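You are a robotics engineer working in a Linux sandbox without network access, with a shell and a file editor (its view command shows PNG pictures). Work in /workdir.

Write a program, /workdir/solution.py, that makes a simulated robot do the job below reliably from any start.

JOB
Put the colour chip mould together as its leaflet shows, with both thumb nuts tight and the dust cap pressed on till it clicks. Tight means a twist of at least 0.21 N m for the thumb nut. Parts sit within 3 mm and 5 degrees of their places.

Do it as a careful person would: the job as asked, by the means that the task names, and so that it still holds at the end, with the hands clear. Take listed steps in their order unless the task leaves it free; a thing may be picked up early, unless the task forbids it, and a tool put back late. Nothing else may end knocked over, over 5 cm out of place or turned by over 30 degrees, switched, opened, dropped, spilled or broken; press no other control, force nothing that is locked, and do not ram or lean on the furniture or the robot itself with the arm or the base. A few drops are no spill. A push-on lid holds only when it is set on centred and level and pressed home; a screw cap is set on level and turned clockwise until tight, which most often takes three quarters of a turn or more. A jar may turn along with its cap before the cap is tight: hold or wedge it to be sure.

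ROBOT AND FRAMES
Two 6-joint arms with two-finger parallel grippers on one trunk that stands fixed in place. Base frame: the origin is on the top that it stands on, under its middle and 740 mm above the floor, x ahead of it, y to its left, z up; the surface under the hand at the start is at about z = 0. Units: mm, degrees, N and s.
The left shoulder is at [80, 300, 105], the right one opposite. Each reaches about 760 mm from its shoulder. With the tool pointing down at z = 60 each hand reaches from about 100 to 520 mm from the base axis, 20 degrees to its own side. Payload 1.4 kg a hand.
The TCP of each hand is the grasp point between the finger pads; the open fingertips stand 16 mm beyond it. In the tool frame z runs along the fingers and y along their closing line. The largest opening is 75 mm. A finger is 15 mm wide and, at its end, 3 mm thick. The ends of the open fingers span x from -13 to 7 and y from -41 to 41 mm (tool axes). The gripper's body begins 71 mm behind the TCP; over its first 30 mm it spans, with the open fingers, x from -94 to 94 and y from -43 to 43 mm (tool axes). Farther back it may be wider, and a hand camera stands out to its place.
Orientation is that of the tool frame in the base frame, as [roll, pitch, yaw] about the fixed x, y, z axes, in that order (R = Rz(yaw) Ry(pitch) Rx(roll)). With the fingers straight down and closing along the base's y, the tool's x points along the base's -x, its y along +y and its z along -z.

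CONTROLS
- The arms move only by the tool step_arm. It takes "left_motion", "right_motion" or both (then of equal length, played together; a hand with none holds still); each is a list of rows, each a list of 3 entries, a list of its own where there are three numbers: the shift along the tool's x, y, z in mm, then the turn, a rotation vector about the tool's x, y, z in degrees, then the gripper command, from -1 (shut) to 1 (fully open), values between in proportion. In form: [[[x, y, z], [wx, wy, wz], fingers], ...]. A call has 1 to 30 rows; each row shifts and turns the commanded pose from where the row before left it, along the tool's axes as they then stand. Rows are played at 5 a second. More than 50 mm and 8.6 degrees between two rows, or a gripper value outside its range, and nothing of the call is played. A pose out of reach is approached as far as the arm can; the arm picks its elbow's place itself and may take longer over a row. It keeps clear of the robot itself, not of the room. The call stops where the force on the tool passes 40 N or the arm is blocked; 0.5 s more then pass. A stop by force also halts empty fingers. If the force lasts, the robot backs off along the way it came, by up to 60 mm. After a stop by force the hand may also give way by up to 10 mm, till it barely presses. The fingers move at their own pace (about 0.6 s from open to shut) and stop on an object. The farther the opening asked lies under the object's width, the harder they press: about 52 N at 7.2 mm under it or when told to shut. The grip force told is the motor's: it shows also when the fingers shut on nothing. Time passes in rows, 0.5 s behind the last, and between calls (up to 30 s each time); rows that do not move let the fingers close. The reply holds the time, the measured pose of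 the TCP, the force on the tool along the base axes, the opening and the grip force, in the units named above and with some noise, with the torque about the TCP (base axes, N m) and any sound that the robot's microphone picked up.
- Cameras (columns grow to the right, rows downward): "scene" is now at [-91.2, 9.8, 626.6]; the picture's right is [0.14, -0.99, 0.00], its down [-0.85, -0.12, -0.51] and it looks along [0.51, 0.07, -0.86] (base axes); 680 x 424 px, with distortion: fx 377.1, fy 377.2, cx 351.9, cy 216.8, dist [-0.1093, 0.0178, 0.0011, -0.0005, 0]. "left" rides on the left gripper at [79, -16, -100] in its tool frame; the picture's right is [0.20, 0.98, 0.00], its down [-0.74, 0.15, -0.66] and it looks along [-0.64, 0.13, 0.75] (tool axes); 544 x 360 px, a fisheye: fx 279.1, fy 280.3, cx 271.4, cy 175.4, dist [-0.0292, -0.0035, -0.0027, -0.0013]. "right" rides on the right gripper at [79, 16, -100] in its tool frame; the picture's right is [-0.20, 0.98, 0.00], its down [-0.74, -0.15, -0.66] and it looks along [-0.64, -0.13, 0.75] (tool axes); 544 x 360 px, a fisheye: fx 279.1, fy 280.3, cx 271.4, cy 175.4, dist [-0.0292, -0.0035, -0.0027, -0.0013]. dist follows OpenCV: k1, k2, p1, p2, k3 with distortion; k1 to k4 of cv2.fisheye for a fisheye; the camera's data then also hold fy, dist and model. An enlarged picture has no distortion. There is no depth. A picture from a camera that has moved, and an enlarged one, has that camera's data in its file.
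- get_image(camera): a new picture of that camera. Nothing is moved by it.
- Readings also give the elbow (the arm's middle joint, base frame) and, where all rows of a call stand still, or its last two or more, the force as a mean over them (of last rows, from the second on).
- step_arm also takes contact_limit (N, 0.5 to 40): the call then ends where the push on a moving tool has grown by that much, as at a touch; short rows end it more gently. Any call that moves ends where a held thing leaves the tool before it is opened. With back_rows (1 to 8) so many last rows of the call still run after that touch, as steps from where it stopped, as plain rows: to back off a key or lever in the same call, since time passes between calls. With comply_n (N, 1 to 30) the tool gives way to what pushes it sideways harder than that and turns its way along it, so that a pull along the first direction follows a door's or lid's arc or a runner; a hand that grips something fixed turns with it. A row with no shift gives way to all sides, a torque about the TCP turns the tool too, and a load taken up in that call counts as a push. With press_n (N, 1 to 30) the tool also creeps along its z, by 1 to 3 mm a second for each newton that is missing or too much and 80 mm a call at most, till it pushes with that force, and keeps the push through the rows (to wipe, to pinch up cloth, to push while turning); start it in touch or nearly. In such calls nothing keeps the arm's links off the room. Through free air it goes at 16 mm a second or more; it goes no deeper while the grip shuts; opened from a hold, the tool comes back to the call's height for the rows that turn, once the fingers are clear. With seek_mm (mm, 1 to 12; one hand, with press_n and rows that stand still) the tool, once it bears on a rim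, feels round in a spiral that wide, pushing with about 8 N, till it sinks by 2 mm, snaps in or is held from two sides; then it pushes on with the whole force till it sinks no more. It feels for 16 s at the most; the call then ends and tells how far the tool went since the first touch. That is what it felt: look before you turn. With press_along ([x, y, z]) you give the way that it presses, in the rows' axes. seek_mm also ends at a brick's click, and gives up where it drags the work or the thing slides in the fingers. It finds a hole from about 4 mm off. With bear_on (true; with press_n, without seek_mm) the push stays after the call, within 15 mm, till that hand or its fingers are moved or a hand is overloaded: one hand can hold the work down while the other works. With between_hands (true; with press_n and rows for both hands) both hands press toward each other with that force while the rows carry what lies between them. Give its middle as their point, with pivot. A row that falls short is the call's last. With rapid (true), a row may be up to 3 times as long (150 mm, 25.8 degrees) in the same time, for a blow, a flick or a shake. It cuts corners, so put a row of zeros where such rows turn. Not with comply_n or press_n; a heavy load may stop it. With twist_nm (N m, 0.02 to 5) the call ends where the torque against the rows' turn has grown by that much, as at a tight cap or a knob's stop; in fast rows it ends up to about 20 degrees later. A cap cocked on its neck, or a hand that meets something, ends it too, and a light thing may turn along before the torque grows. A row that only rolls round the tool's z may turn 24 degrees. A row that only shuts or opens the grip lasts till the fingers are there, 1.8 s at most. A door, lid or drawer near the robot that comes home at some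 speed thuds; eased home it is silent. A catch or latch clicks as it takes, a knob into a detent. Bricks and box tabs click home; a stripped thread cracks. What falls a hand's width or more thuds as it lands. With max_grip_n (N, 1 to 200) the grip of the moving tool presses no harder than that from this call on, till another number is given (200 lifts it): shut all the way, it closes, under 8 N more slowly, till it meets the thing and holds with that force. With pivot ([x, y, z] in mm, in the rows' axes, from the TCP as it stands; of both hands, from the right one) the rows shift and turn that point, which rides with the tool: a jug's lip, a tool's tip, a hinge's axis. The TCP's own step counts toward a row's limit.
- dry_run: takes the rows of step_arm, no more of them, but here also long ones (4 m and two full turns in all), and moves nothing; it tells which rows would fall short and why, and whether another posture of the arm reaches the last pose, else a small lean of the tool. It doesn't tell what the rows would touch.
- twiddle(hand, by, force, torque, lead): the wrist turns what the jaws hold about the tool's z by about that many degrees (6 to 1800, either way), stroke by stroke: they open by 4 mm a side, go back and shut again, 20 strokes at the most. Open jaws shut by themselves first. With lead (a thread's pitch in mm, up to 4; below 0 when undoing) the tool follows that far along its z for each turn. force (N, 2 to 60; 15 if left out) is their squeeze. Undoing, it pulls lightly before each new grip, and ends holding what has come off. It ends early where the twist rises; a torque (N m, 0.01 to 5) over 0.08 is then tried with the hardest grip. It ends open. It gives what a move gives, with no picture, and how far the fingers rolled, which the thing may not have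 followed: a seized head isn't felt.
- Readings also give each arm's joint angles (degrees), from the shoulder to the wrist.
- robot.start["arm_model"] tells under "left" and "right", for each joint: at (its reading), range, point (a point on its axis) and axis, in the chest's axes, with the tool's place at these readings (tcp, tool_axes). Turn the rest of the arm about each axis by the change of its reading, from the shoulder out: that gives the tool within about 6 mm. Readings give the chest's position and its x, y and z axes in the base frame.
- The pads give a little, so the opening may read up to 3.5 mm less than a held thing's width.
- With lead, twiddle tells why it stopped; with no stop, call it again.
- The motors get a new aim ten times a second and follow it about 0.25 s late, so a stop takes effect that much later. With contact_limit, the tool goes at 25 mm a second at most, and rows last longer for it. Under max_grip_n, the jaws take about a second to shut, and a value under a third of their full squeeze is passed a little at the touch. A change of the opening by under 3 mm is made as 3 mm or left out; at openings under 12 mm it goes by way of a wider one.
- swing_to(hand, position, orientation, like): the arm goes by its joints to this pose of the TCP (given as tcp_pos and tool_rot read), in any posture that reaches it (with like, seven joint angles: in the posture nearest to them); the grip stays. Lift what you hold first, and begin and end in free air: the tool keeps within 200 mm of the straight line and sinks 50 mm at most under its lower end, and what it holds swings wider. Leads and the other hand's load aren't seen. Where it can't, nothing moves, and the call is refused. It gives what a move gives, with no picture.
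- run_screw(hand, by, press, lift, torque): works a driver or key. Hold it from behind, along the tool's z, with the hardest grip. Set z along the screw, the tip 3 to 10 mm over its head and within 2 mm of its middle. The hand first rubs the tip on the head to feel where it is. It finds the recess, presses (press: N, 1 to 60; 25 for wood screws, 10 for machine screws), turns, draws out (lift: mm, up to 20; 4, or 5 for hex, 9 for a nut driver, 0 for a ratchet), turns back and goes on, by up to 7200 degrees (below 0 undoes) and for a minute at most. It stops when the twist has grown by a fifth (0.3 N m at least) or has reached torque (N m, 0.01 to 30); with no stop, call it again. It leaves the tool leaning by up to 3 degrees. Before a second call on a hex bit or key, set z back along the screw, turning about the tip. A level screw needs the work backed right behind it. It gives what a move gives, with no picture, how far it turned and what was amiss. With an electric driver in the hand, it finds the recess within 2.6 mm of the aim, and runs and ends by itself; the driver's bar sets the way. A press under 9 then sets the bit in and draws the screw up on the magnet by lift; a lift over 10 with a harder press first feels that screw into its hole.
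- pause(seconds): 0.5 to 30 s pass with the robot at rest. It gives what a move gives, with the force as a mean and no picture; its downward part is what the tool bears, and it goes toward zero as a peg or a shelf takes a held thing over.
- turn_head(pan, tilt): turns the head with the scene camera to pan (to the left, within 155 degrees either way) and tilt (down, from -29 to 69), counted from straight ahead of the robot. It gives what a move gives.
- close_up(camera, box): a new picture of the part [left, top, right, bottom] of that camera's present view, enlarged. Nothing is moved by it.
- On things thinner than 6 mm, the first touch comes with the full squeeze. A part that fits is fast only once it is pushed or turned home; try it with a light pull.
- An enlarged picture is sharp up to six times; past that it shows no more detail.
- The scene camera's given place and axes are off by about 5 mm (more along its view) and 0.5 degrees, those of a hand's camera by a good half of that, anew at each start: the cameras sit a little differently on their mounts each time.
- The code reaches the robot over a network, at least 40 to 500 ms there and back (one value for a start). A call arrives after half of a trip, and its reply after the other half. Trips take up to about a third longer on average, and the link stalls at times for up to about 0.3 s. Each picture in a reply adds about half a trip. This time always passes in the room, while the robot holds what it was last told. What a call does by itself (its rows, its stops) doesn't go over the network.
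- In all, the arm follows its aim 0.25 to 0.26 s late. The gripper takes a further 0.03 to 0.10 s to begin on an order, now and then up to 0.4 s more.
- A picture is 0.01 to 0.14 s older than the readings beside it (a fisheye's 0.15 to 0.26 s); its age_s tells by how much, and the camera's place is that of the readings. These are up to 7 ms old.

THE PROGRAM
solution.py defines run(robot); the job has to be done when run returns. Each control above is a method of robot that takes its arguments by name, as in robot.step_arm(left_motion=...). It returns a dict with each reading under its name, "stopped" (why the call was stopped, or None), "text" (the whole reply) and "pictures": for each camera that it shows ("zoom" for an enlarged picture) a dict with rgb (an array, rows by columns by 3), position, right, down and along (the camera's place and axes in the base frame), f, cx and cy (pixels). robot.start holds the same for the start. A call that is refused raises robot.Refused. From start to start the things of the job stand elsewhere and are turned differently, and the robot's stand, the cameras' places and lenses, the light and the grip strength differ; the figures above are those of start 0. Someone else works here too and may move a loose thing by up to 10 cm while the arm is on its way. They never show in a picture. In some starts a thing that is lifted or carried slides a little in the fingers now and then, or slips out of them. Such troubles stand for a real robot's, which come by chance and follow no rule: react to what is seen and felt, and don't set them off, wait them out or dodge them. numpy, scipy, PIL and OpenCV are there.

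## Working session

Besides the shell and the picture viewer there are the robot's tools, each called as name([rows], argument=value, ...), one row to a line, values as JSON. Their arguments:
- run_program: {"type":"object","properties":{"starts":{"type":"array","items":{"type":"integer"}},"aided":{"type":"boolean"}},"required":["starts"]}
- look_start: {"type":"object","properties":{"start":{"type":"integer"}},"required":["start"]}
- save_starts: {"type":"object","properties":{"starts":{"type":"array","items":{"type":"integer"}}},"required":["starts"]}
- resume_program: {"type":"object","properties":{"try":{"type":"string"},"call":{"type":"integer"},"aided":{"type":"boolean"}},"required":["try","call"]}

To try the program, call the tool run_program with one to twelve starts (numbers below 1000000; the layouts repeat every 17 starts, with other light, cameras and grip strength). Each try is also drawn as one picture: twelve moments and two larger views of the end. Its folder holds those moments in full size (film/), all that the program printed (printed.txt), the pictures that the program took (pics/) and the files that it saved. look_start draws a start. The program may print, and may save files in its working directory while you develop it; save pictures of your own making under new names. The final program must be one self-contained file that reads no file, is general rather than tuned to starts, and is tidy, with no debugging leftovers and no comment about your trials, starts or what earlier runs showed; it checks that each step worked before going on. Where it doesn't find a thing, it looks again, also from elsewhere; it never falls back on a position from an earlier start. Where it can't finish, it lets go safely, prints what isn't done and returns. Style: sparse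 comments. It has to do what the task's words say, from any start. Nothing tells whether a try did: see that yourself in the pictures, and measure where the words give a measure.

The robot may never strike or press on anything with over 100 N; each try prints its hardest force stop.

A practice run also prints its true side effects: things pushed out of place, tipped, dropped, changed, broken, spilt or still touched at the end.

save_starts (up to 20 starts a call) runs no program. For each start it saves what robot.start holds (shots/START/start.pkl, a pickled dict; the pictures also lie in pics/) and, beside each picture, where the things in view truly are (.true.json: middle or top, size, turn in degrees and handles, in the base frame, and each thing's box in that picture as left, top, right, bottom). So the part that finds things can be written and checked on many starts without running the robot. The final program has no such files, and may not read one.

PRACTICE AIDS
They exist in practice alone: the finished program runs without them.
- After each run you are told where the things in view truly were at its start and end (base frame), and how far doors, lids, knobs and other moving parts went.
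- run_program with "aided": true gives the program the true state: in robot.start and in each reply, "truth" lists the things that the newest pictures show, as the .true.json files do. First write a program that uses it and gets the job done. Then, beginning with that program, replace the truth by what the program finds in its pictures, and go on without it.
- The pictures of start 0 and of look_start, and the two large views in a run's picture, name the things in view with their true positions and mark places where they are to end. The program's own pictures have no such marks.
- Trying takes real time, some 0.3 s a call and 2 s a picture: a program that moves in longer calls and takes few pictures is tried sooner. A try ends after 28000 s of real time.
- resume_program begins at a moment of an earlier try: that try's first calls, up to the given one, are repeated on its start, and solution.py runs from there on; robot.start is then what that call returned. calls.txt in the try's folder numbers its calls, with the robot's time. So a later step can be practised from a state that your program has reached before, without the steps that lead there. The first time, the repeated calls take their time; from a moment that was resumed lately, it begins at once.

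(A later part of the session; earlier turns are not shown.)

```bash
cd /workdir; cat src/e_arm.py src/h_znuts.py; cat z_debug.py
```

```text
# ---------------------------------------------------------------- the arms

class Chain:
    """Kinematics of one arm, from the robot's own model of it."""

    def __init__(self, model, chest):
        real = norm(model['axis'], axis=1) > 0.5
        self.at, self.range, self.point, self.axis = (np.array(model[key], float)[real]
                                                      for key in ('at', 'range', 'point', 'axis'))
        self.point, self.axis = self.point + chest, unit(self.axis)
        self.home = pose(np.add(model['tcp'], chest),
                         Rotation.from_matrix(np.transpose(model['tool_axes'])).as_matrix())
        wrist = self.point[5] + self.axis[5] * ((self.point[4] - self.point[5]) @ self.axis[5])
        self.wrist = apply(inv(self.home), wrist)
        self.links = norm(np.diff([*self.point[1:4], wrist], axis=0), axis=1)
        self.offset = norm((self.point[1] - self.point[0])[:2])
        at = self.angles(self.home)
        self.sign = np.sign(np.diag([self.angles(self.tool(self.at + d)) - at for d in np.eye(6)]))
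        self.zero = self.at - self.sign * at
        self.range[2, 0] = self.zero[2] + 22

    def frames(self, q):
        """The tool's pose, a point on each joint and each joint's axis."""
        T, points, axes = np.eye(4), [], []
        for point, axis, by in zip(self.point, self.axis, q - self.at):
            points.append(apply(T, point))
            axes.append(T[:3, :3] @ axis)
            R = turn(axis * by)
            T = T @ pose(point - R @ point, R)
        return T @ self.home, np.array(points), np.array(axes)

    def tool(self, q):
        return self.frames(q)[0]

    def angles(self, T):
        upper, fore, hand = self.links
        x, z = T[..., :3, 0], T[..., :3, 2]
        W = T[..., :3, 3] + T[..., :3, :3] @ self.wrist - (*self.point[0, :2], self.point[1, 2])
        out = unit(W * (1, 1, 0))
        pitch = np.arctan2((z * out).sum(-1), z[..., 2]) % (2 * np.pi)
        r = (W * out).sum(-1) - self.offset - hand * np.sin(pitch)
        h = W[..., 2] - hand * np.cos(pitch)
        c = (r * r + h * h - upper ** 2 - fore ** 2) / (2 * upper * fore)
        elbow = np.where(c < 1, np.arccos(np.clip(c, -1, 1)), 1 - c)
        shoulder = np.arctan2(r, h) - np.arctan2(fore * np.sin(elbow), upper + fore * np.cos(elbow))
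        ahead = out * np.cos(pitch)[..., None] - UP * np.sin(pitch)[..., None]
        return np.degrees(np.stack([
            np.arctan2(W[..., 1], W[..., 0]), shoulder, elbow, pitch - shoulder - elbow,
            np.arcsin(np.clip((z * np.cross(UP, out)).sum(-1), -1, 1)),
            np.arctan2((np.cross(ahead, x) * z).sum(-1), (ahead * x).sum(-1))], -1))

    def joints(self, T):
        return self.zero + self.sign * self.angles(T)

    def slack(self, q):
        return np.minimum(q - self.range[:, 0], self.range[:, 1] - q).min(-1)

    def burden(self, q):
        """Rough torque of the arm's own weight on each joint, N m."""
        T, points, axes = self.frames(q)
        middles = np.array([points[1:3].mean(0), points[2:4].mean(0), points[4], apply(T, (-35, 0, -110))])
        weights = np.array([13, 10, 7, 9]) * (np.arange(6)[:, None] <= (1, 2, 4, 5))
        levers = (weights[:, :, None] * (middles - points[:, None])).sum(1) / 1000
        return (np.cross(levers, -UP) * axes).sum(1)


class Arm:
    """An arm with its camera. T is where the tool truly is; read and aim are in the motors' terms."""
    PLAY = 0.15

    def __init__(self, robot, name, belief):
        self.robot, self.name, self.belief = robot, name, belief
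        self.side = 1 if name == 'left' else -1
        self.chain = Chain(robot.start['arm_model'][name], robot.start['chest position'])
        self.offsets = belief.add(np.zeros(6), 1.5)
        self.play = belief.add(np.zeros(6), self.PLAY)
        self.give = belief.add([0, 0.03, 0, 0.7, 0.6, 0.6], [0, 0.08, 0.12, 0.4, 0.4, 0.8])
        self.base = belief.add(np.zeros(6), [9, 3, 3, 0.5, 0.7, 0.1])
        self.slots = [*self.offsets, *self.play, *self.give, *self.base]
        self.mount = belief.add(np.zeros(6), [3, 3, 3, 0.35, 0.35, 0.35])
        self.lens_slots = [*self.slots, *self.mount]
        self.q = self.load = self.origin = None
        self.snapped = False
        self.note(robot.start)
        self.aim, self.lag, self.fingers = self.read, np.zeros(3), 1.0
        self.lens = robot.start['pictures'][name]
        self.seat = inv(self.read) @ camera_pose(self.lens)

    def note(self, reply):
        position, rot, self.opening = (reply[f'{self.name}_{key}'] for key in ('tcp_pos', 'tool_rot', 'opening'))
        self.reply = reply
        self.snapped |= any(word in str(reply.get('heard')) for word in ('snap', 'click'))
        self.stand(pose(position, Rotation.from_euler('xyz', rot, degrees=True).as_matrix()))

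    def stand(self, read):
        before = self.q
        self.read, self.q = read, self.chain.joints(read)
        self.torques = self.chain.burden(self.q)
        self.rest = inv(self.chain.tool(self.q)) @ self.read
        if before is not None:
            keep = np.exp(-np.abs(self.q - before) / 8)
            self.belief.fade(self.play, keep, np.diag(self.PLAY ** 2 * (1 - keep ** 2)))

    def footing(self, x):
        foot = pose(self.chain.point[0])
        return moved(foot, x[self.base]) @ inv(foot)

    def bend(self, x, torques):
        return x[self.offsets] + x[self.play] + x[self.give] * torques

    def pose(self, x):
        return self.footing(x) @ self.chain.tool(self.q + self.bend(x, self.torques)) @ self.rest

    @property
    def T(self):
        return self.pose(self.belief.x)

    @property
    def force(self):
        return np.array(self.reply[self.name + '_contact_force'])

    @property
    def shape(self):
        return hand_shape(round(self.opening), self.side)

    def bodies(self):
        """Corners of convex bodies that hold the links and the hand."""
        joints, ball = self.chain.frames(self.q)[1], corners([-42] * 3, [42] * 3)
        return ([np.r_[a + ball, b + ball] for a, b in zip(joints[1:4], joints[2:5])]
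                + [apply(self.T, solid.points) for solid in self.shape.solids])

    def eye(self, x, lens=None):
        return moved(self.pose(x) @ self.seat, x[self.mount])

    def joints(self, T):
        """About the joint readings at which the tool truly stands at T; takes arrays of poses too."""
        x = self.belief.x
        return self.chain.joints(inv(self.footing(x)) @ T) - x[self.offsets]

    def tool(self, q):
        x = self.belief.x
        return self.footing(x) @ self.chain.tool(q + x[self.offsets])

    def reading(self, T):
        """What the motors read when the tool truly stands at T."""
        x = self.belief.x
        bare = inv(self.footing(x)) @ T
        q = self.chain.joints(bare)
        rest = inv(self.chain.tool(q)) @ bare
        return self.chain.tool(q - self.bend(x, self.chain.burden(q - x[self.offsets]))) @ rest

    def can(self, legs, *poses):
        """Whether the robot finds these legs, and then these poses, in reach and clear of itself."""
        way = sum(legs, [])[::-1]
        aims = [self.aim, *map(self.reading, [*way[::len(way) // (30 - len(poses)) + 1][::-1], *poses])]
        rows = [[*twist_to(a, b).reshape(2, 3).tolist(), self.fingers] for a, b in zip(aims, aims[1:])]
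        return 'short' not in self.robot.dry_run(**{self.name + '_motion': rows})['text']

    def play_rows(self, rows, **options):
        self.note(self.robot.step_arm(**{self.name + '_motion': rows}, **options))

    def follow(self, aims, step=25.0, still=1, **options):
        """Plays rows through these aims; raises Failed if the arm is stopped."""
        rows, marks, at = [], [], self.aim
        for aim in aims:
            way, start = twist_to(at, aim), at
            n = int(max(norm(way[:3]) / step, norm(way[3:]) / 8)) + 1
            for i in range(1, n + 1):
                to = moved(start, way * i / n)
                rows.append([*twist_to(at, to).reshape(2, 3).tolist(), self.fingers])
                marks.append(at := to)
        rows += [[[0, 0, 0], [0, 0, 0], self.fingers]] * still
        marks += [at] * still
        for i in range(0, len(rows), 30):
            self.play_rows(rows[i:i + 30], **options)
            if self.reply['stopped']:
                self.aim, self.lag = self.read, np.zeros(3)
                raise Failed(f'the {self.name} arm was stopped: {self.reply["stopped"]}')
            self.aim = marks[i:i + 30][-1]

    def trace(self, poses, step=25.0, still=1, **options):
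        self.follow([pose(self.lag) @ self.reading(T) for T in poses], step, still, **options)

    def reach(self, poses, step):
        """Goes through the poses in free air and checks that the tool has come along."""
        for _ in range(2):
            self.trace(poses, step)
            off = twist_to(self.aim, self.read)
            if norm(off[:3]) < 20 and norm(off[3:]) < 4:
                return
            self.aim, self.lag, poses = self.read, np.zeros(3), poses[-1:]
            if norm(off[:3]) > 70 or norm(off[3:]) > 20:
                break
        raise Failed(f'the {self.name} arm does not get to its goal')

    def go(self, T, within=1.0, tries=4, step=15.0):
        """Goes straight to T and makes up for sag and friction."""
        for _ in range(tries):
            self.reach([T], step)
            miss = self.reading(T)[:3, 3] - self.read[:3, 3]
            if norm(miss * (1, 1, 0.4)) < within:
                break
            self.lag = self.lag + 0.7 * miss

    def grip(self, opening, squeeze=None):
        self.fingers = float(np.clip(opening / 37.5 - 1, -1, 1))
        self.play_rows([[[0, 0, 0], [0, 0, 0], self.fingers]] * 2, **({'max_grip_n': squeeze} if squeeze else {}))

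    def look(self, points):
        """An enlarged picture that holds these points, as far as the camera sees them."""
        size = np.array(self.lens['rgb'].shape[1::-1])
        uv = np.clip(to_pixels(self.lens, apply(inv(self.eye(self.belief.x)), points)), 0, size)
        half = np.clip(np.ptp(uv, axis=0).max() / 2 + 12, 46, 165)
        middle = np.clip((uv.min(0) + uv.max(0)) / 2, half, size - half)
        reply = self.robot.close_up(camera=self.name, box=[int(v) for v in (*(middle - half), *(middle + half))])
        self.stand(camera_pose(reply['pictures']['zoom']) @ inv(self.seat))
        return View(reply['pictures']['zoom'], self)


class Nut:
    """A thumb nut on its stud, and the arm's hold on it."""
    PITCH = 1.25
    TRAVEL = 2120   # degrees from the stud's end to just short of the plate

    def __init__(self, hands, seat):
        self.hands, self.seat, self.part, self.turned = hands, seat, seat.part, 0.0
        self.arm = self.facing = self.span = None

    def tool(self, roll):
        return pose(apply(self.part.T, (0, 0, 12)), self.facing[:3, :3]) @ spin(z=roll)

    def look(self):
        """Checks that the nut has come down as far as it was turned."""
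        view = self.arm.look(self.hands.outline(self.part, 40))
        self.hands.sight_mould(view)
        for doubt, least in ((0.2, 0.42), (3, 0.5)):
            self.part.loosen((0.2, 0.2, doubt), 0)
            if self.hands.observe(self.part, view, least):
                seen = (self.seat.local - self.part.local)[2, 3] / self.PITCH * 360
                self.turned = seen if abs(seen - self.turned) > 400 else self.turned
                return
        raise Lost(self.part)

    def work(self, tight):
        """Winds the nut down, and tightens it if asked to."""
        self.arm, self.facing, self.span = self.hands.face_axis(self.part.T @ shift(z=12), 100)
        self.arm.grip(39)
        self.hands.travel(self.arm, self.tool(-self.span) @ shift(z=-30))
        self.look()
        self.arm.go(self.tool(-self.span) @ shift(z=-14), 1.5)
        self.wind()
        if tight:
            self.tighten()
        self.arm.grip(39)
        self.arm.trace([self.arm.T @ shift(z=-35)], 10)
        self.look()
        if self.turned < self.TRAVEL - 500:
            raise Failed('a thumb nut is not down')

    @property
    def roll(self):
        return twist_to(self.facing, self.arm.T)[5]

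    def swing_to(self, roll, **options):
        rolls = np.linspace(self.roll, roll, int(abs(roll - self.roll) / 7.5) + 2)[1:]
        self.arm.trace([self.tool(a) for a in rolls], **options)

    def note(self, by):
        self.turned += by
        self.part.local = shift(z=-self.PITCH * by / 360) @ self.part.local

    def seize(self, squeeze):
        arm = self.arm
        if arm.opening < 35:
            arm.grip(39)
            self.swing_to(-self.span)
            self.look()
        arm.lag = arm.lag * (0, 0, 1)
        arm.go(self.tool(-self.span), 1.5, 3)
        arm.grip(0, squeeze)
        if abs(arm.opening - 26.5) > 2.5:
            raise Failed('a thumb nut is not in the fingers')

    def wind(self):
        for _ in range(3 * self.TRAVEL // (2 * self.span)):
            if self.turned > self.TRAVEL - 10:
                return
            self.seize(25)
            start = self.roll
            try:
                self.swing_to(min(self.span, start + max(0, self.TRAVEL - self.turned)), twist_nm=0.25)
            except Failed:
                if self.turned + self.roll - start > self.TRAVEL - 400:
                    return
            finally:
                self.note(self.roll - start)
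        raise Failed('a thumb nut does not run down')

    def tighten(self):
        """Turns in small steps till the twist is well over what is asked, or nearly so and the fingers slip."""
        arm, most, beyond, stride = self.arm, 0.0, 0.0, 12
        for _ in range(8):
            self.seize(200)
            start = roll = self.roll
            twist = 0.0
            try:
                while roll < self.span - 12 and most < 0.42 and beyond < 40:
                    step = np.clip((0.45 - twist) / 0.036, 3, stride)
                    roll, beyond = roll + step, beyond + step * (most > 0.33)
                    arm.trace([self.tool(roll)], still=2)
                    twist = arm.reply[arm.name + '_ft_torque'][2]
                    most = max(most, twist)
            except Failed:   # the fingers have jumped over the knurl
                beyond, stride = beyond + 20 * (most > 0.3), 4
            self.note(self.roll - start)
            if most >= 0.42 or beyond >= 40:
                return
        raise Failed('a thumb nut does not get tight')


# ---- dev only: logging
import time as _time, pickle as _pickle
_N=[0];_LOG=open('log.txt','w');_T0=_time.time()
np.set_printoptions(suppress=True,linewidth=200,precision=1)
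def _p(*a): print('%5.0f'%(_time.time()-_T0),*a,file=_LOG,flush=True)
def _save(view,items,label):
    im=np.clip(view.rgb,0,255).astype(np.uint8)
    for shape,T,col in items:
        rows=view.outline(shape,T)
        if len(rows):
            for u,v in view.pixels(apply(T,rows[:,:3])): im[int(round(v)),int(round(u))]=col
    im=np.ascontiguousarray(im[:,:,::-1]);_N[0]+=1
    cv2.putText(im,'%d %s'%(_N[0],label),(4,18),0,.6,(0,255,255),1);cv2.imwrite('o%03d.jpg'%_N[0],im,[1,92]);return _N[0]
def _wrap(cls,name,after=None,before=None):
    f=getattr(cls,name)
    def g(self,*a,**k):
        if before: before(self,*a,**k)
        r=f(self,*a,**k)
        if after: after(r,self,*a,**k)
        return r
    setattr(cls,name,g)
_TR=[[]]
def _tr(kind,T):
    c=[t for t in _TR[0] if 'centre' in t and kind.name in t['name']]
    if not c: return ''
    t=min(c,key=lambda t:norm(T[:3,3]-t['centre']));return 'TRUE %s t%s y%s'%(np.array(t['centre']).astype(int),t.get('tilt'),t.get('yaw'))
def _match(fit,self,thing,view):
    T=thing.T;d=twist_to(T,fit.T);R=T[:3,:3]
    n=_save(view,[(thing.shape,T,(255,0,0)),(thing.shape,fit.T,(0,255,0))],'%s %.2f'%(thing.kind.name,fit.score))
    _p('  o%d %s score %.2f seen %.0f sur %.0f d'%(n,thing.kind.name,fit.score,fit.seen,fit.surprise),R@d[:3],R@d[3:],'at',fit.T[:3,3],_tr(thing.kind,fit.T))
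_wrap(Belief,'match',_match)
_polish=polish
def polish(kind,shape,hits,view,favourite=None,fully=True):
    flips=fully
    fit=_polish(kind,shape,hits,view,favourite,flips)
    if isinstance(view.camera,Arm) and flips and (favourite is not None or fit.score>.6):
        n=_save(view,[(shape,fit.T,(0,255,0))],'polish %s %.2f'%(kind.name,fit.score))
        _p('  o%d polish %s %.2f'%(n,kind.name,fit.score),fit.T[:3,3],'axis',fit.T[:3,2]*10,_tr(kind,fit.T))
    return fit
def _plan(m,self,part,*a):
    if m is None: return _p('plan NONE',part.kind.name,part.T[:3,3],part.T[:3,2]*10)
    T=part.T@m.take;G=m.goal@m.leave
    _p('plan',part.kind.name,m.arm.name,'cost %.1f'%m.cost,'from',T[:3,3],'z',T[:3,2]*10,'to',G[:3,3],'z',G[:3,2]*10,'seat',m.seat,m.opening)
_wrap(Planner,'plan',_plan)
_wrap(Arm,'grip',lambda r,s,o,*a:_p('  grip',s.name,o,'->',s.opening,s.reply[s.name+'_grasp_force']))
def _go(r,s,T,*a,**k): _p('  go',T[:3,3],'miss',s.T[:3,3]-T[:3,3],turn_of(s.T[:3,:3]@T[:3,:3].T),'lag',s.lag)
_wrap(Arm,'go',_go)
_wrap(Hands,'height',lambda r,s,arm,seat:_p('  height %.1f'%r,'off',apply(inv(seat.T),arm.load.T[:3,3])[:2],'F',arm.reply[arm.name+'_contact_force']))
_trace=Arm.trace
def trace(s,poses,step=25.0,still=1,**o):
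    _trace(s,poses,step,still,**o)
    if step==3 and still==2: _p('  bear',s.T[:3,3],'aim',poses[-1][:3,3],'F',s.force)
Arm.trace=trace
_wrap(Hands,'stir',before=lambda s,arm,T,r,k:_p('  stir',r))
_wrap(Hands,'check_load',lambda r,s,arm,v:_p('  held',arm.load.local[:3,3],'axis',arm.load.local[:3,2]*57.3))
def _inst(r,s,view,part,seat): _p('INSTALLED' if seat.part else 'NOT SEATED',part.kind.name,twist_to(seat.T,part.T),'clock',view.camera.reply['clock'],'call',_CALLS[0])
_wrap(Hands,'confirm',_inst)
import traceback as _tb
_wrap(Job,'recover',before=lambda s,t:_p('TROUBLE',t,'call',_CALLS[0],'in',[f.name for f in _tb.extract_tb(t.__traceback__) if f.name not in('g','<lambda>','build')],*([] if isinstance(t,Failed) else ['BUG',''.join(_tb.format_exception(t))])))
_CALLS=[0]
class _Count:
    def __init__(s,r): s._r=r
    def __getattr__(s,n):
        f=getattr(s._r,n)
        if n in('start','Refused'): return f
        def g(*a,**k):
            _CALLS[0]+=1;r=f(*a,**k)
            if r.get('pictures'): _TR[0]=r.get('truth') or []
            return r
        return g
_run=run
_STATE=None
class _P(_pickle.Pickler):
    def persistent_id(s,o):
        if isinstance(o,_Count): return 'robot'
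        if isinstance(o,(type,Kind)):
            return next((k for k,v in globals().items() if v is o and k[0]!='_'),None)
        if isinstance(o,Shape):
            return next((k+'.shape' for k,v in globals().items() if isinstance(v,Kind) and v.shape is o),None)
def _dump(job,tag):
    job.calls=_CALLS[0]
    for c in (job.head,*job.arms):
        c.lens=dict(c.lens);c.lens['rgb']=np.zeros(c.lens['rgb'].shape,np.uint8)
    for a in job.arms: a.reply={k:v for k,v in a.reply.items() if k not in('pictures','truth')}
    with open('state_%d.pkl'%_CALLS[0],'wb') as f: _P(f).dump(job)
    _p('STATE',tag,_CALLS[0])
def run(robot):
    robot=_Count(robot)
    if _STATE is None: return _run(robot)
    import io,zlib,base64
    class U(_pickle.Unpickler):
        def persistent_load(s,k): return robot if k=='robot' else eval(k)
    job=U(io.BytesIO(zlib.decompress(base64.b64decode(_STATE)))).load();_CALLS[0]=job.calls
    if isinstance(job.misled,list):
        job.misled=defaultdict(list)
        for t in job.belief.things: t.sighted,t.misses=False,0
    job.__dict__.setdefault('unseen',{})
    try: _resumed(job)
    except Failed as t: print('Not done:',t)
def _resumed(job): job.build();job.withdraw()
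_LAST=[None]
def _step(r,s):
    key=(r and r[0],sum(bool(x.part) for x in s.seats))
    if key!=_LAST[0] and s.base.part and not any(a.load for a in s.arms): _LAST[0]=key;_dump(s,r and r[0])
_wrap(Job,'next_step',_step)
_wrap(Nut,'look',lambda r,s:_p('  nut turned %.0f z %.2f'%(s.turned,s.part.local[2,3])))
_wrap(Nut,'tighten',lambda r,s:_p('TIGHT',s.arm.name,s.span,'turned %.0f'%s.turned,_TW[-14:]))
_TW=[]
_wrap(Arm,'note',lambda r,s,reply:_TW.append(reply[s.name+'_ft_torque'][2]))
_wrap(Job,'press',lambda r,s,cap:_p('PRESS',s.clicked,cap.local[:3,3]))
_wrap(Job,'review',lambda r,s:_p('REVIEW',[bool(x.part) for x in s.seats[:7]]))
_wrap(Job,'withdraw',before=lambda s:_p('END',s.next_step() and s.next_step()[0],'cpu %.0f'%_time.process_time(),'clock',s.arms[0].reply['clock'],'calls',_CALLS[0]))
_TROUBLES=[0]
def _cap(s,t):
    _TROUBLES[0]+=1
    if _TROUBLES[0]>_MAXT: _p('END too many troubles','cpu %.0f'%_time.process_time());raise SystemExit('too many troubles')
_MAXT=16
_wrap(Job,'recover',before=_cap)
def _note(r,s,reply):
    for line in reply.get('text','').split('\n'):
        if 'heard' in line: _p('  SOUND',line,reply[s.name+'_contact_force'])
    if reply.get('stopped'): _p('  STOPPED',reply['stopped'])
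_wrap(Arm,'note',_note)
_wrap(Hands,'calibrate',lambda r,s,arm:_p('CAL',arm.name,s.belief.x[arm.lens_slots]))
def _truthcheck(r,s):
    th=[t for t in s.robot.get_image(camera='scene').get('truth',[]) if 'centre' in t]
    tb=[t for t in th if 'bolster' in t['name']]
    out='SURVEY missing %s'%[k.name for k in PARTS if s.missing(k)]
    if tb:
        off=s.bolster.T[:3,3]-(np.array(tb[0]['centre'])-(0,0,12));out+=' off %s'%off
        for p in s.loose(*PARTS):
            d=min([norm(p.T[:3,3]-off-t['centre']) for t in th if t['name']==p.kind.name]+[999])
            if d>15: out+=' FALSE %s %s'%(p.kind.name,p.T[:3,3])
    _p(out)
_wrap(Job,'survey',_truthcheck)
def _scanned(r,s,kind,views,*a,**k):
    if views and isinstance(views[0].camera,Head): _p('scan',kind.name,len(views),[p.T[:3,3].round().tolist() for p in s.loose(kind)])
_wrap(Lookout,'scan',_scanned)
```

```bash
cd /workdir; cat src/g_look.py; cat lg.sh; ls runs | tail -30
```

```text
# ---------------------------------------------------------------- finding things

class Lost(Failed):
    """A part is not where it was believed to be."""

    def __init__(self, part):
        super().__init__(f'the {part.kind.name} is not where it was')
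        self.part = part


class Missed(Lost):
    """The fingers have not found a part, which may still lie there."""


class Lookout:
    """Knows the things in the room and finds them."""

    def __init__(self, robot):
        self.robot, self.belief = robot, Belief()
        self.head = Head(robot, self.belief)
        self.arms = [Arm(robot, name, self.belief) for name in ('left', 'right')]
        self.things = []
        self.misled = defaultdict(list)   # by kind: where one was lost, and how likely it had been a phantom
        self.board = self.bolster = None
        self.add(STAND, np.eye(4), 0, 0)

    def add(self, kind, T, shifts, turns):
        self.things.append(Thing(self.belief, kind, T, spread(T, shifts, turns)))
        return self.things[-1]

    def forget(self, thing):
        for other in [other for other in self.things if other.parent is thing]:
            self.forget(other)
        self.things.remove(thing)
        self.misled[thing.kind].append((thing.T[:3, 3], 0.3 if thing.sighted and thing.misses < 3 else 1))

    def room(self):
        return self.things[1:]

    def mould(self):
        """The bolster and the parts that sit on it."""
        return [self.bolster] + [thing for thing in self.things if isinstance(thing.parent, Thing)]

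    def loose(self, *kinds):
        return [thing for thing in self.things if thing.kind in kinds and not thing.parent]

    def missing(self, kind):
        return kind.count - sum(thing.kind is kind for thing in self.things)

    @staticmethod
    def outline(thing, margin=0.0):
        points = thing.shape.points
        return apply(thing.T, corners(points.min(0) - margin, points.max(0) + margin))

    def screen(self, view, thing, apart=()):
        """Notes in the view what may hide this thing."""
        hands = [arm for arm in self.arms if arm is view.camera and (thing is None or thing.kind is not FINGERS)]
        view.block([other for other in hands + self.things[1:] if other not in (thing, *apart)])

    def observe(self, thing, view, least=0.55):
        """Fits the thing where it is expected and learns from it if the picture bears it out."""
        self.screen(view, thing)
        fit = self.belief.match(thing, view)
        good = fit.score > least and fit.surprise < 40
        if good:
            self.belief.learn(thing, view, fit)
        return good

    def floor(self, point, part=None):
        """The height of the highest top that lies under a point."""
        plumb = point - np.outer(range(0, 60, 3), UP)
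        return max((apply(thing.T, solid.points)[:, 2].max() for thing in self.things[1:]
                    if thing is not part and (thing.parent or thing.kind in (BOARD, BOLSTER, PLATE))
                    for solid in thing.shape.solids if solid.distance(apply(inv(thing.T), plumb)).min() < 0.5),
                   default=0.0)

    def floors(self, point, part=None):
        """The heights that a part may rest at here: the top under the point, and the bottom of the pocket."""
        top = self.floor(point, part)
        pocket = self.bolster and (np.abs(apply(inv(self.bolster.T), (*point[:2], top))) < (47, 22, 8)).all()
        return [top, top - 12] if pocket else [top]

    def settle(self, part, T, view, doubt):
        """Takes the part to be at T, but resting on what lies under it."""
        kind = part.kind
        if kind.turned:
            T = max(T @ kind.alike[::24], key=lambda T: T[2, 2])
            T = pose(T[:3, 3]) @ spin(z=np.degrees(np.arctan2(T[1, 2], T[0, 2]))) @ spin(y=angle(T[:3, 2], UP))
        up = max([*T[:3, :3].T, *-T[:3, :3].T], key=lambda v: v[2])
        flat = angle(up, UP) < 4
        if flat:
            T = pose(T[:3, 3], swing(up, UP) @ T[:3, :3])
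        levels = [level for point in T[:3, 3] + ring(0, 0, 0, doubt + 4, 8) for level in self.floors(point, part)]
        if kind is PLATE:
            levels = [max(self.floor(apply(T, (x, 0, 0)), part) for x in range(-70, 71, 5))]
        sunk = min((level - kind.bottom(T) for level in levels), key=abs)
        rests = abs(sunk) < doubt + 5 or kind.bottom(T) < min(BOARD_TOP, *levels)
        if rests:
            T = pose(view.at_height(T[:3, 3], T[2, 3] + sunk), T[:3, :3])
        upward = (0.6 if flat else 1.2) if rests and np.ptp(levels) < 2 else 4
        part.put(T, spread(T, (doubt, doubt, upward), (0.4, 0.4, 4) if flat else 4))
        self.belief.fade(part.shrink, 0, kind.pallor ** 2)

    def guesses(self, kind, view, point, floor):
        """All the ways that a part may lie on that floor and be seen at this point; at a ledge it may be tipped."""
        stances = kind.stances
        around = ring(0, 0, 0, 0.8 * kind.radius, 8)
        levels = np.array([self.floor(point * (1, 1, 0) + p + (floor + 12) * UP) for p in around])
        if not kind.turned and 2 < np.ptp(levels) < 15:
            tip = pose(R=turn(550 / kind.radius * unit(np.cross(levels @ around, UP))))
            stances = stances + [raised(tip @ T, levels.min() - floor - kind.bottom(tip @ T)) for T in stances]
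        return [pose(view.at_height(point, floor + T[2, 3]), T[:3, :3]) for T in stances]

    def align_board(self, view):
        """Shifts the board and the leaflet to where a hand's camera sees the board's edges."""
        board, before = self.board, self.board.T
        board.put(before, spread(before, (6, 6, 0), 0))
        self.screen(view, board)
        fit = self.belief.match(board, view)
        if fit.score > 0.65 and fit.seen > 40 and fit.surprise < 20:
            self.belief.learn(board, view, fit)
            for leaflet in self.loose(LEAFLET):
                leaflet.put(board.T @ shift(LEAFLET_FOOT, (inv(before) @ leaflet.T)[1, 3], 2), 0)

    def inspect(self, arm, part):
        """Finds from close by how a loose part lies, and whether a missing one lies near it."""
        kind, at = part.kind, part.T[:3, 3]
        view = arm.look(at + corners([-kind.radius - 25] * 3, [kind.radius + 25] * 3) * (1, 1, 0.3))
        if np.abs(np.abs(apply(inv(self.board.T), at)) - BOARD.half)[:2].min() < kind.radius + 20:
            self.align_board(view)
        self.screen(view, part)
        hits = sweep(kind, kind.shape, [part.T, *self.guesses(kind, view, at, kind.bottom(part.T))], view, 20, 15)
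        part.loosen((3, 3, 1), 2)
        fit = polish(kind, kind.shape, hits, view, self.belief.match(part, view))
        if not self.plausible(kind, fit, view, [other for other in self.loose(*PARTS[1:]) if other is not part]):
            raise Lost(part)
        self.settle(part, fit.T, view, 4)
        twins = [other.T[:3, 3] for other in self.things if other.kind is kind and other is not part]
        if not self.observe(part, view) or any(norm(part.T[:3, 3] - p) < 2 * kind.half.min() - 2 for p in twins):
            raise Lost(part)
        part.sighted = True
        for other in PARTS[1:]:
            self.scan(other, [view], least=0.68)

    def plausible(self, kind, fit, view, others):
        """Whether a fit has clear edges and the right colour, and isn't just the robot or one of the others."""
        body = view.cover([apply(fit.T, solid.points) for solid in kind.shape.solids])
        free = ~(view.cover([points for thing in others for points in thing.bodies()]) | self.robot_in(view, 0))[body]
        return (fit.score > 0.5 and fit.seen > 2.5 * kind.radius and free.mean() > 0.4
                and view.tints[kind.colour][body][free].mean() > (0.1 if fit.score > 0.8 else 0.3))

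    def robot_in(self, view, margin):
        """A mask of where the robot itself shows."""
        bodies = [body for arm in self.arms for body in arm.bodies()[-7 * (arm is view.camera):]]
        return view.cover(bodies + self.things[0].bodies(), margin)

    def shown(self, view, points, margin):
        """Which of the points a view shows from well above, with a margin of so many pixels."""
        self.screen(view, None)
        eye, uv = view.eye[:3, 3], view.pixels(points)
        good = view.inside(uv, margin) & (unit(eye - points)[:, 2] > 0.6)
        good[good] = ~self.robot_in(view, margin)[tuple(uv[good, ::-1].astype(int).T)]
        for solid, back in view.blockers:
            good &= ~solid.hides(apply(back, eye), apply(back, points), 0)
        return good

    def hideouts(self, kind):
        """Points all over the table, and the odds that a missing part lies at each."""
        grid = np.array(list(product(range(-270, 181, 30), range(-450, 451, 30), [90])))
        points = apply(self.board.T, grid)
        points[:, 2] = [self.floor(point - 25 * UP) + 10 for point in points]
        odds = np.exp(-norm(np.maximum(np.abs(grid) - BOARD.half, 0)[:, :2], axis=1) / 80)
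        for spot in [spot for spot, doubt in self.misled[kind] if doubt < 1][-1:]:
            odds += 5 * np.exp(-(norm((points - spot)[:, :2], axis=1) / 120) ** 2)
        free = np.min([solid.distance(apply(inv(thing.T), points))
                       for thing in self.things for solid in thing.shape.solids], 0) > 5
        return points, odds * free

    def seeds(self, kind, view, strict):
        """Points, each with the floor under it, where edges of this kind's colour are not yet explained."""
        scale = view.scale(view.at_height(view.eye[:3, 3] + view.eye[:3, 2], 10))
        bodies = [body for thing in self.room() for body in thing.bodies()
                  if thing.kind is LEAFLET or strict and not (kind is BOLSTER and thing in self.mould())]
        tint = cv2.dilate(view.tints[kind.colour].astype(np.uint8), np.ones((5, 5))) > 0
        unexplained = tint & ~view.cover(bodies, 3 * scale) & ~self.robot_in(view, 3 * scale)
        found = []
        for uv in view.knots(unexplained, (2 + 0.7 * kind.half[1]) * scale)[:12]:
            ray = view.ray(uv)
            if ray[2] < -0.3:
                line = [view.at_height(view.eye[:3, 3] + ray, z) for z in range(75, 9, -5)]
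                point = next((p for p in line if p[2] < self.floor(p) + 12), line[-1])
                if -30 < point[0] < 540 and abs(point[1] - self.board.T[1, 3]) < 500:
                    levels = [min(self.floor(point), BOARD_TOP)] if kind is BOLSTER else self.floors(point)
                    found += [(point, level) for level in levels]
        return found

    def candidates(self, kind, shape, views, strict):
        """Fits of this kind with their views, the best first; places that have misled before count less."""
        def merit(entry):
            fit, view = entry
            doubts = sum(doubt for spot, doubt in self.misled[kind] if norm(fit.T[:3, 3] - spot) < 20)
            return fit.evidence - (0.12 if view.camera is self.head else 0.07) * doubts * fit.seen

        def whole(fit, view):
            return fit.seen and view.inside(view.pixels(apply(fit.T, shape.points))).mean() > (0.6 if kind.radius > 50 else 0.9)

        seeds, found = [], []
        for view in views:
            self.screen(view, None, self.mould() if kind is BOLSTER else ())
            seeds += [(np.abs(view.pixels(point) / view.size - 0.5).max(), point, floor, view)
                      for point, floor in self.seeds(kind, view, strict)]
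        seeds.sort(key=lambda seed: seed[0])
        for i, (_, point, floor, view) in enumerate(seeds):
            if all(seed[3] is view or norm(seed[1] - point) > 0.4 * kind.radius for seed in seeds[:i]):
                hits = sweep(kind, shape, self.guesses(kind, view, point, floor), view, 0.75 * kind.radius + 4)
                found.append((polish(kind, shape, hits[:3], view, fully=False), hits, view))
        best = []
        for fit, hits, view in sorted(found, key=lambda entry: -entry[0].seen * (entry[0].score - 0.3)):
            near = 0.6 * kind.radius * view.scale(fit.T[:3, 3])
            if whole(fit, view) and len(best) < 2 * kind.count + 2 and all(
                    norm(np.diff(view.pixels([fit.T[:3, 3], other.T[:3, 3]]), axis=0)) > near for other, _ in best):
                best.append((polish(kind, shape, [fit.T, *hits[3:]], view), view))
        return [entry for entry in sorted(best, key=merit, reverse=True) if merit(entry) > 0 and whole(*entry)]

    def scan(self, kind, views, strict=True, least=0.56):
        """Adds the missing parts of this kind that the views show; unless strict, also on or before other things."""
        least += 0.03 * sum(doubt == 1 for _, doubt in self.misled[kind])
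        for fit, view in self.candidates(kind, kind.shape, views, strict) if self.missing(kind) else ():
            others = self.loose(*PARTS[1:]) + [thing for thing in self.mould() if strict or thing.kind is kind]
            others += self.loose(BOARD, PLATE, CLOTH) * strict
            if self.missing(kind) and fit.score > least and self.plausible(kind, fit, view, others):
                part = self.add(kind, fit.T, 0, 0)
                self.settle(part, fit.T, view, 10)
                self.observe(part, view, 0.5)

    def tiles(self):
        """Close-ups from the head that cover the table round the board."""
        return [self.head.look(apply(self.board.T, corners((-130, -140, 0), (130, 140, 50)) + (x, y, 0)))
                for x in (-185, 75) for y in (-260, 0, 260)]

    def scan_closely(self, kinds, tiles):
        """Scans the sharpest close-ups of all that the tiles leave unexplained."""
        views = []
        for point, _ in [seed for kind in kinds for tile in tiles for seed in self.seeds(kind, tile, True)]:
            if not any(view.inside(view.pixels(point), 90).all() for view in views):
                views.append(self.head.look([point]))
        for kind in kinds:
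            self.scan(kind, tiles if kind is PLATE else views)

    def locate_bolster(self, views):
        """Finds the bolster with all that it carries."""
        shape = bolster_shape()
        for thing in self.mould()[1:]:
            shape.join(thing.shape, inv(self.bolster.T) @ thing.T)
        for fit, view in self.candidates(BOLSTER, shape, views, True)[:1]:
            if fit.score > 0.55:
                known, self.bolster = self.bolster, self.bolster or self.add(BOLSTER, fit.T, 0, 0)
                T = min(fit.T @ BOLSTER.alike, key=lambda T: norm(twist_to(T, self.bolster.T)[3:]))
                if not known or norm(twist_to(T, known.T)) > 18:
                    self.settle(self.bolster, T, view, 10)
                self.observe(self.bolster, view, 0.45)
                return True
        return False

    def locate_board(self, view):
        patches = view.patches('blue', BOARD_TOP)
        if patches:
            middle, size, yaw = cv2.minAreaRect(patches[0])
            T = shift(*middle) @ spin(z=(yaw + 90 * (size[0] > size[1]) + 90) % 180 - 90)
            self.board = self.board or self.add(BOARD, T, 0, 0)
            self.board.put(T, spread(T, (8, 12, 0), (0, 0, 1.5)))
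        return bool(patches)

    def locate_cloths(self, view):
        """Notes the heaps of cloth beside the board as mounds."""
        for rim in view.patches('orange', 0):
            foot = np.c_[rim, np.zeros(len(rim))]
            cone = Solid(np.r_[view.at_height(foot, -50), view.at_height(foot, 150)])
            tower = Solid(np.r_[foot - 50 * UP, foot + 150 * UP])
            grid = np.array(list(product(*map(np.linspace, rim.min(0), rim.max(0)), (0, 35, 70))))
            mound = grid[np.maximum(cone.distance(grid), tower.distance(grid)) < -2 - grid[:, 2] ** 2 / 330]
            if mound[:, 2].any():
                self.add(CLOTH, np.eye(4), 0, 0).shape = Shape(4.0, [Solid(mound)])

    def free_spots(self, part):
        """A few places on the board that lie well clear of everything."""
        probe = Shape(1.0, [block((-1, -1, 0), (1, 1, 1))])
        grid = [apply(self.board.T, (x, y, 15)) for x in range(-105, 106, 30) for y in range(-270, 271, 30)]
        others = [thing for thing in self.things[1:] if thing is not part]
        shapes = [(Shape(1.0, thing.shape.solids[thing is self.board:]), thing.T) for thing in others]
        free = np.array([min(gap(probe, pose(p), shape, T, 70) for shape, T in shapes) for p in grid])
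        merit = np.where(free > part.kind.radius + 12, free - 0.1 * norm(grid - self.bolster.T[:3, 3], axis=1), -np.inf)
        spots = []
        while len(spots) < 5 and np.isfinite(merit.max()):
            spots.append(grid[merit.argmax()][:2])
            merit[norm(np.array(grid)[:, :2] - spots[-1], axis=1) < 80] = -np.inf
        return spots
#!/bin/bash
# key lines of a run log
for d in "$@"; do for f in runs/$d*/log.txt; do echo "== $f"; grep -E "SURVEY|REVIEW|TROUBLE|INSTALLED|NOT SEATED|STOPPED|SOUND|stir|TIGHT|PRESS|END" $f | cut -c1-${W:-150}; done; done
036_start144
036_start145
036_start146
036_start149
037_start141
038_start140
039_start155
039_start156
039_start159
039_start160
039_start162
039_start163
039_start165
039_start167
040_start171
040_start173
040_start174
040_start177
040_start180
040_start182
040_start184
040_start186
041_start171
041_start187
041_start189
041_start192
041_start193
041_start195
041_start196
041_start198
```

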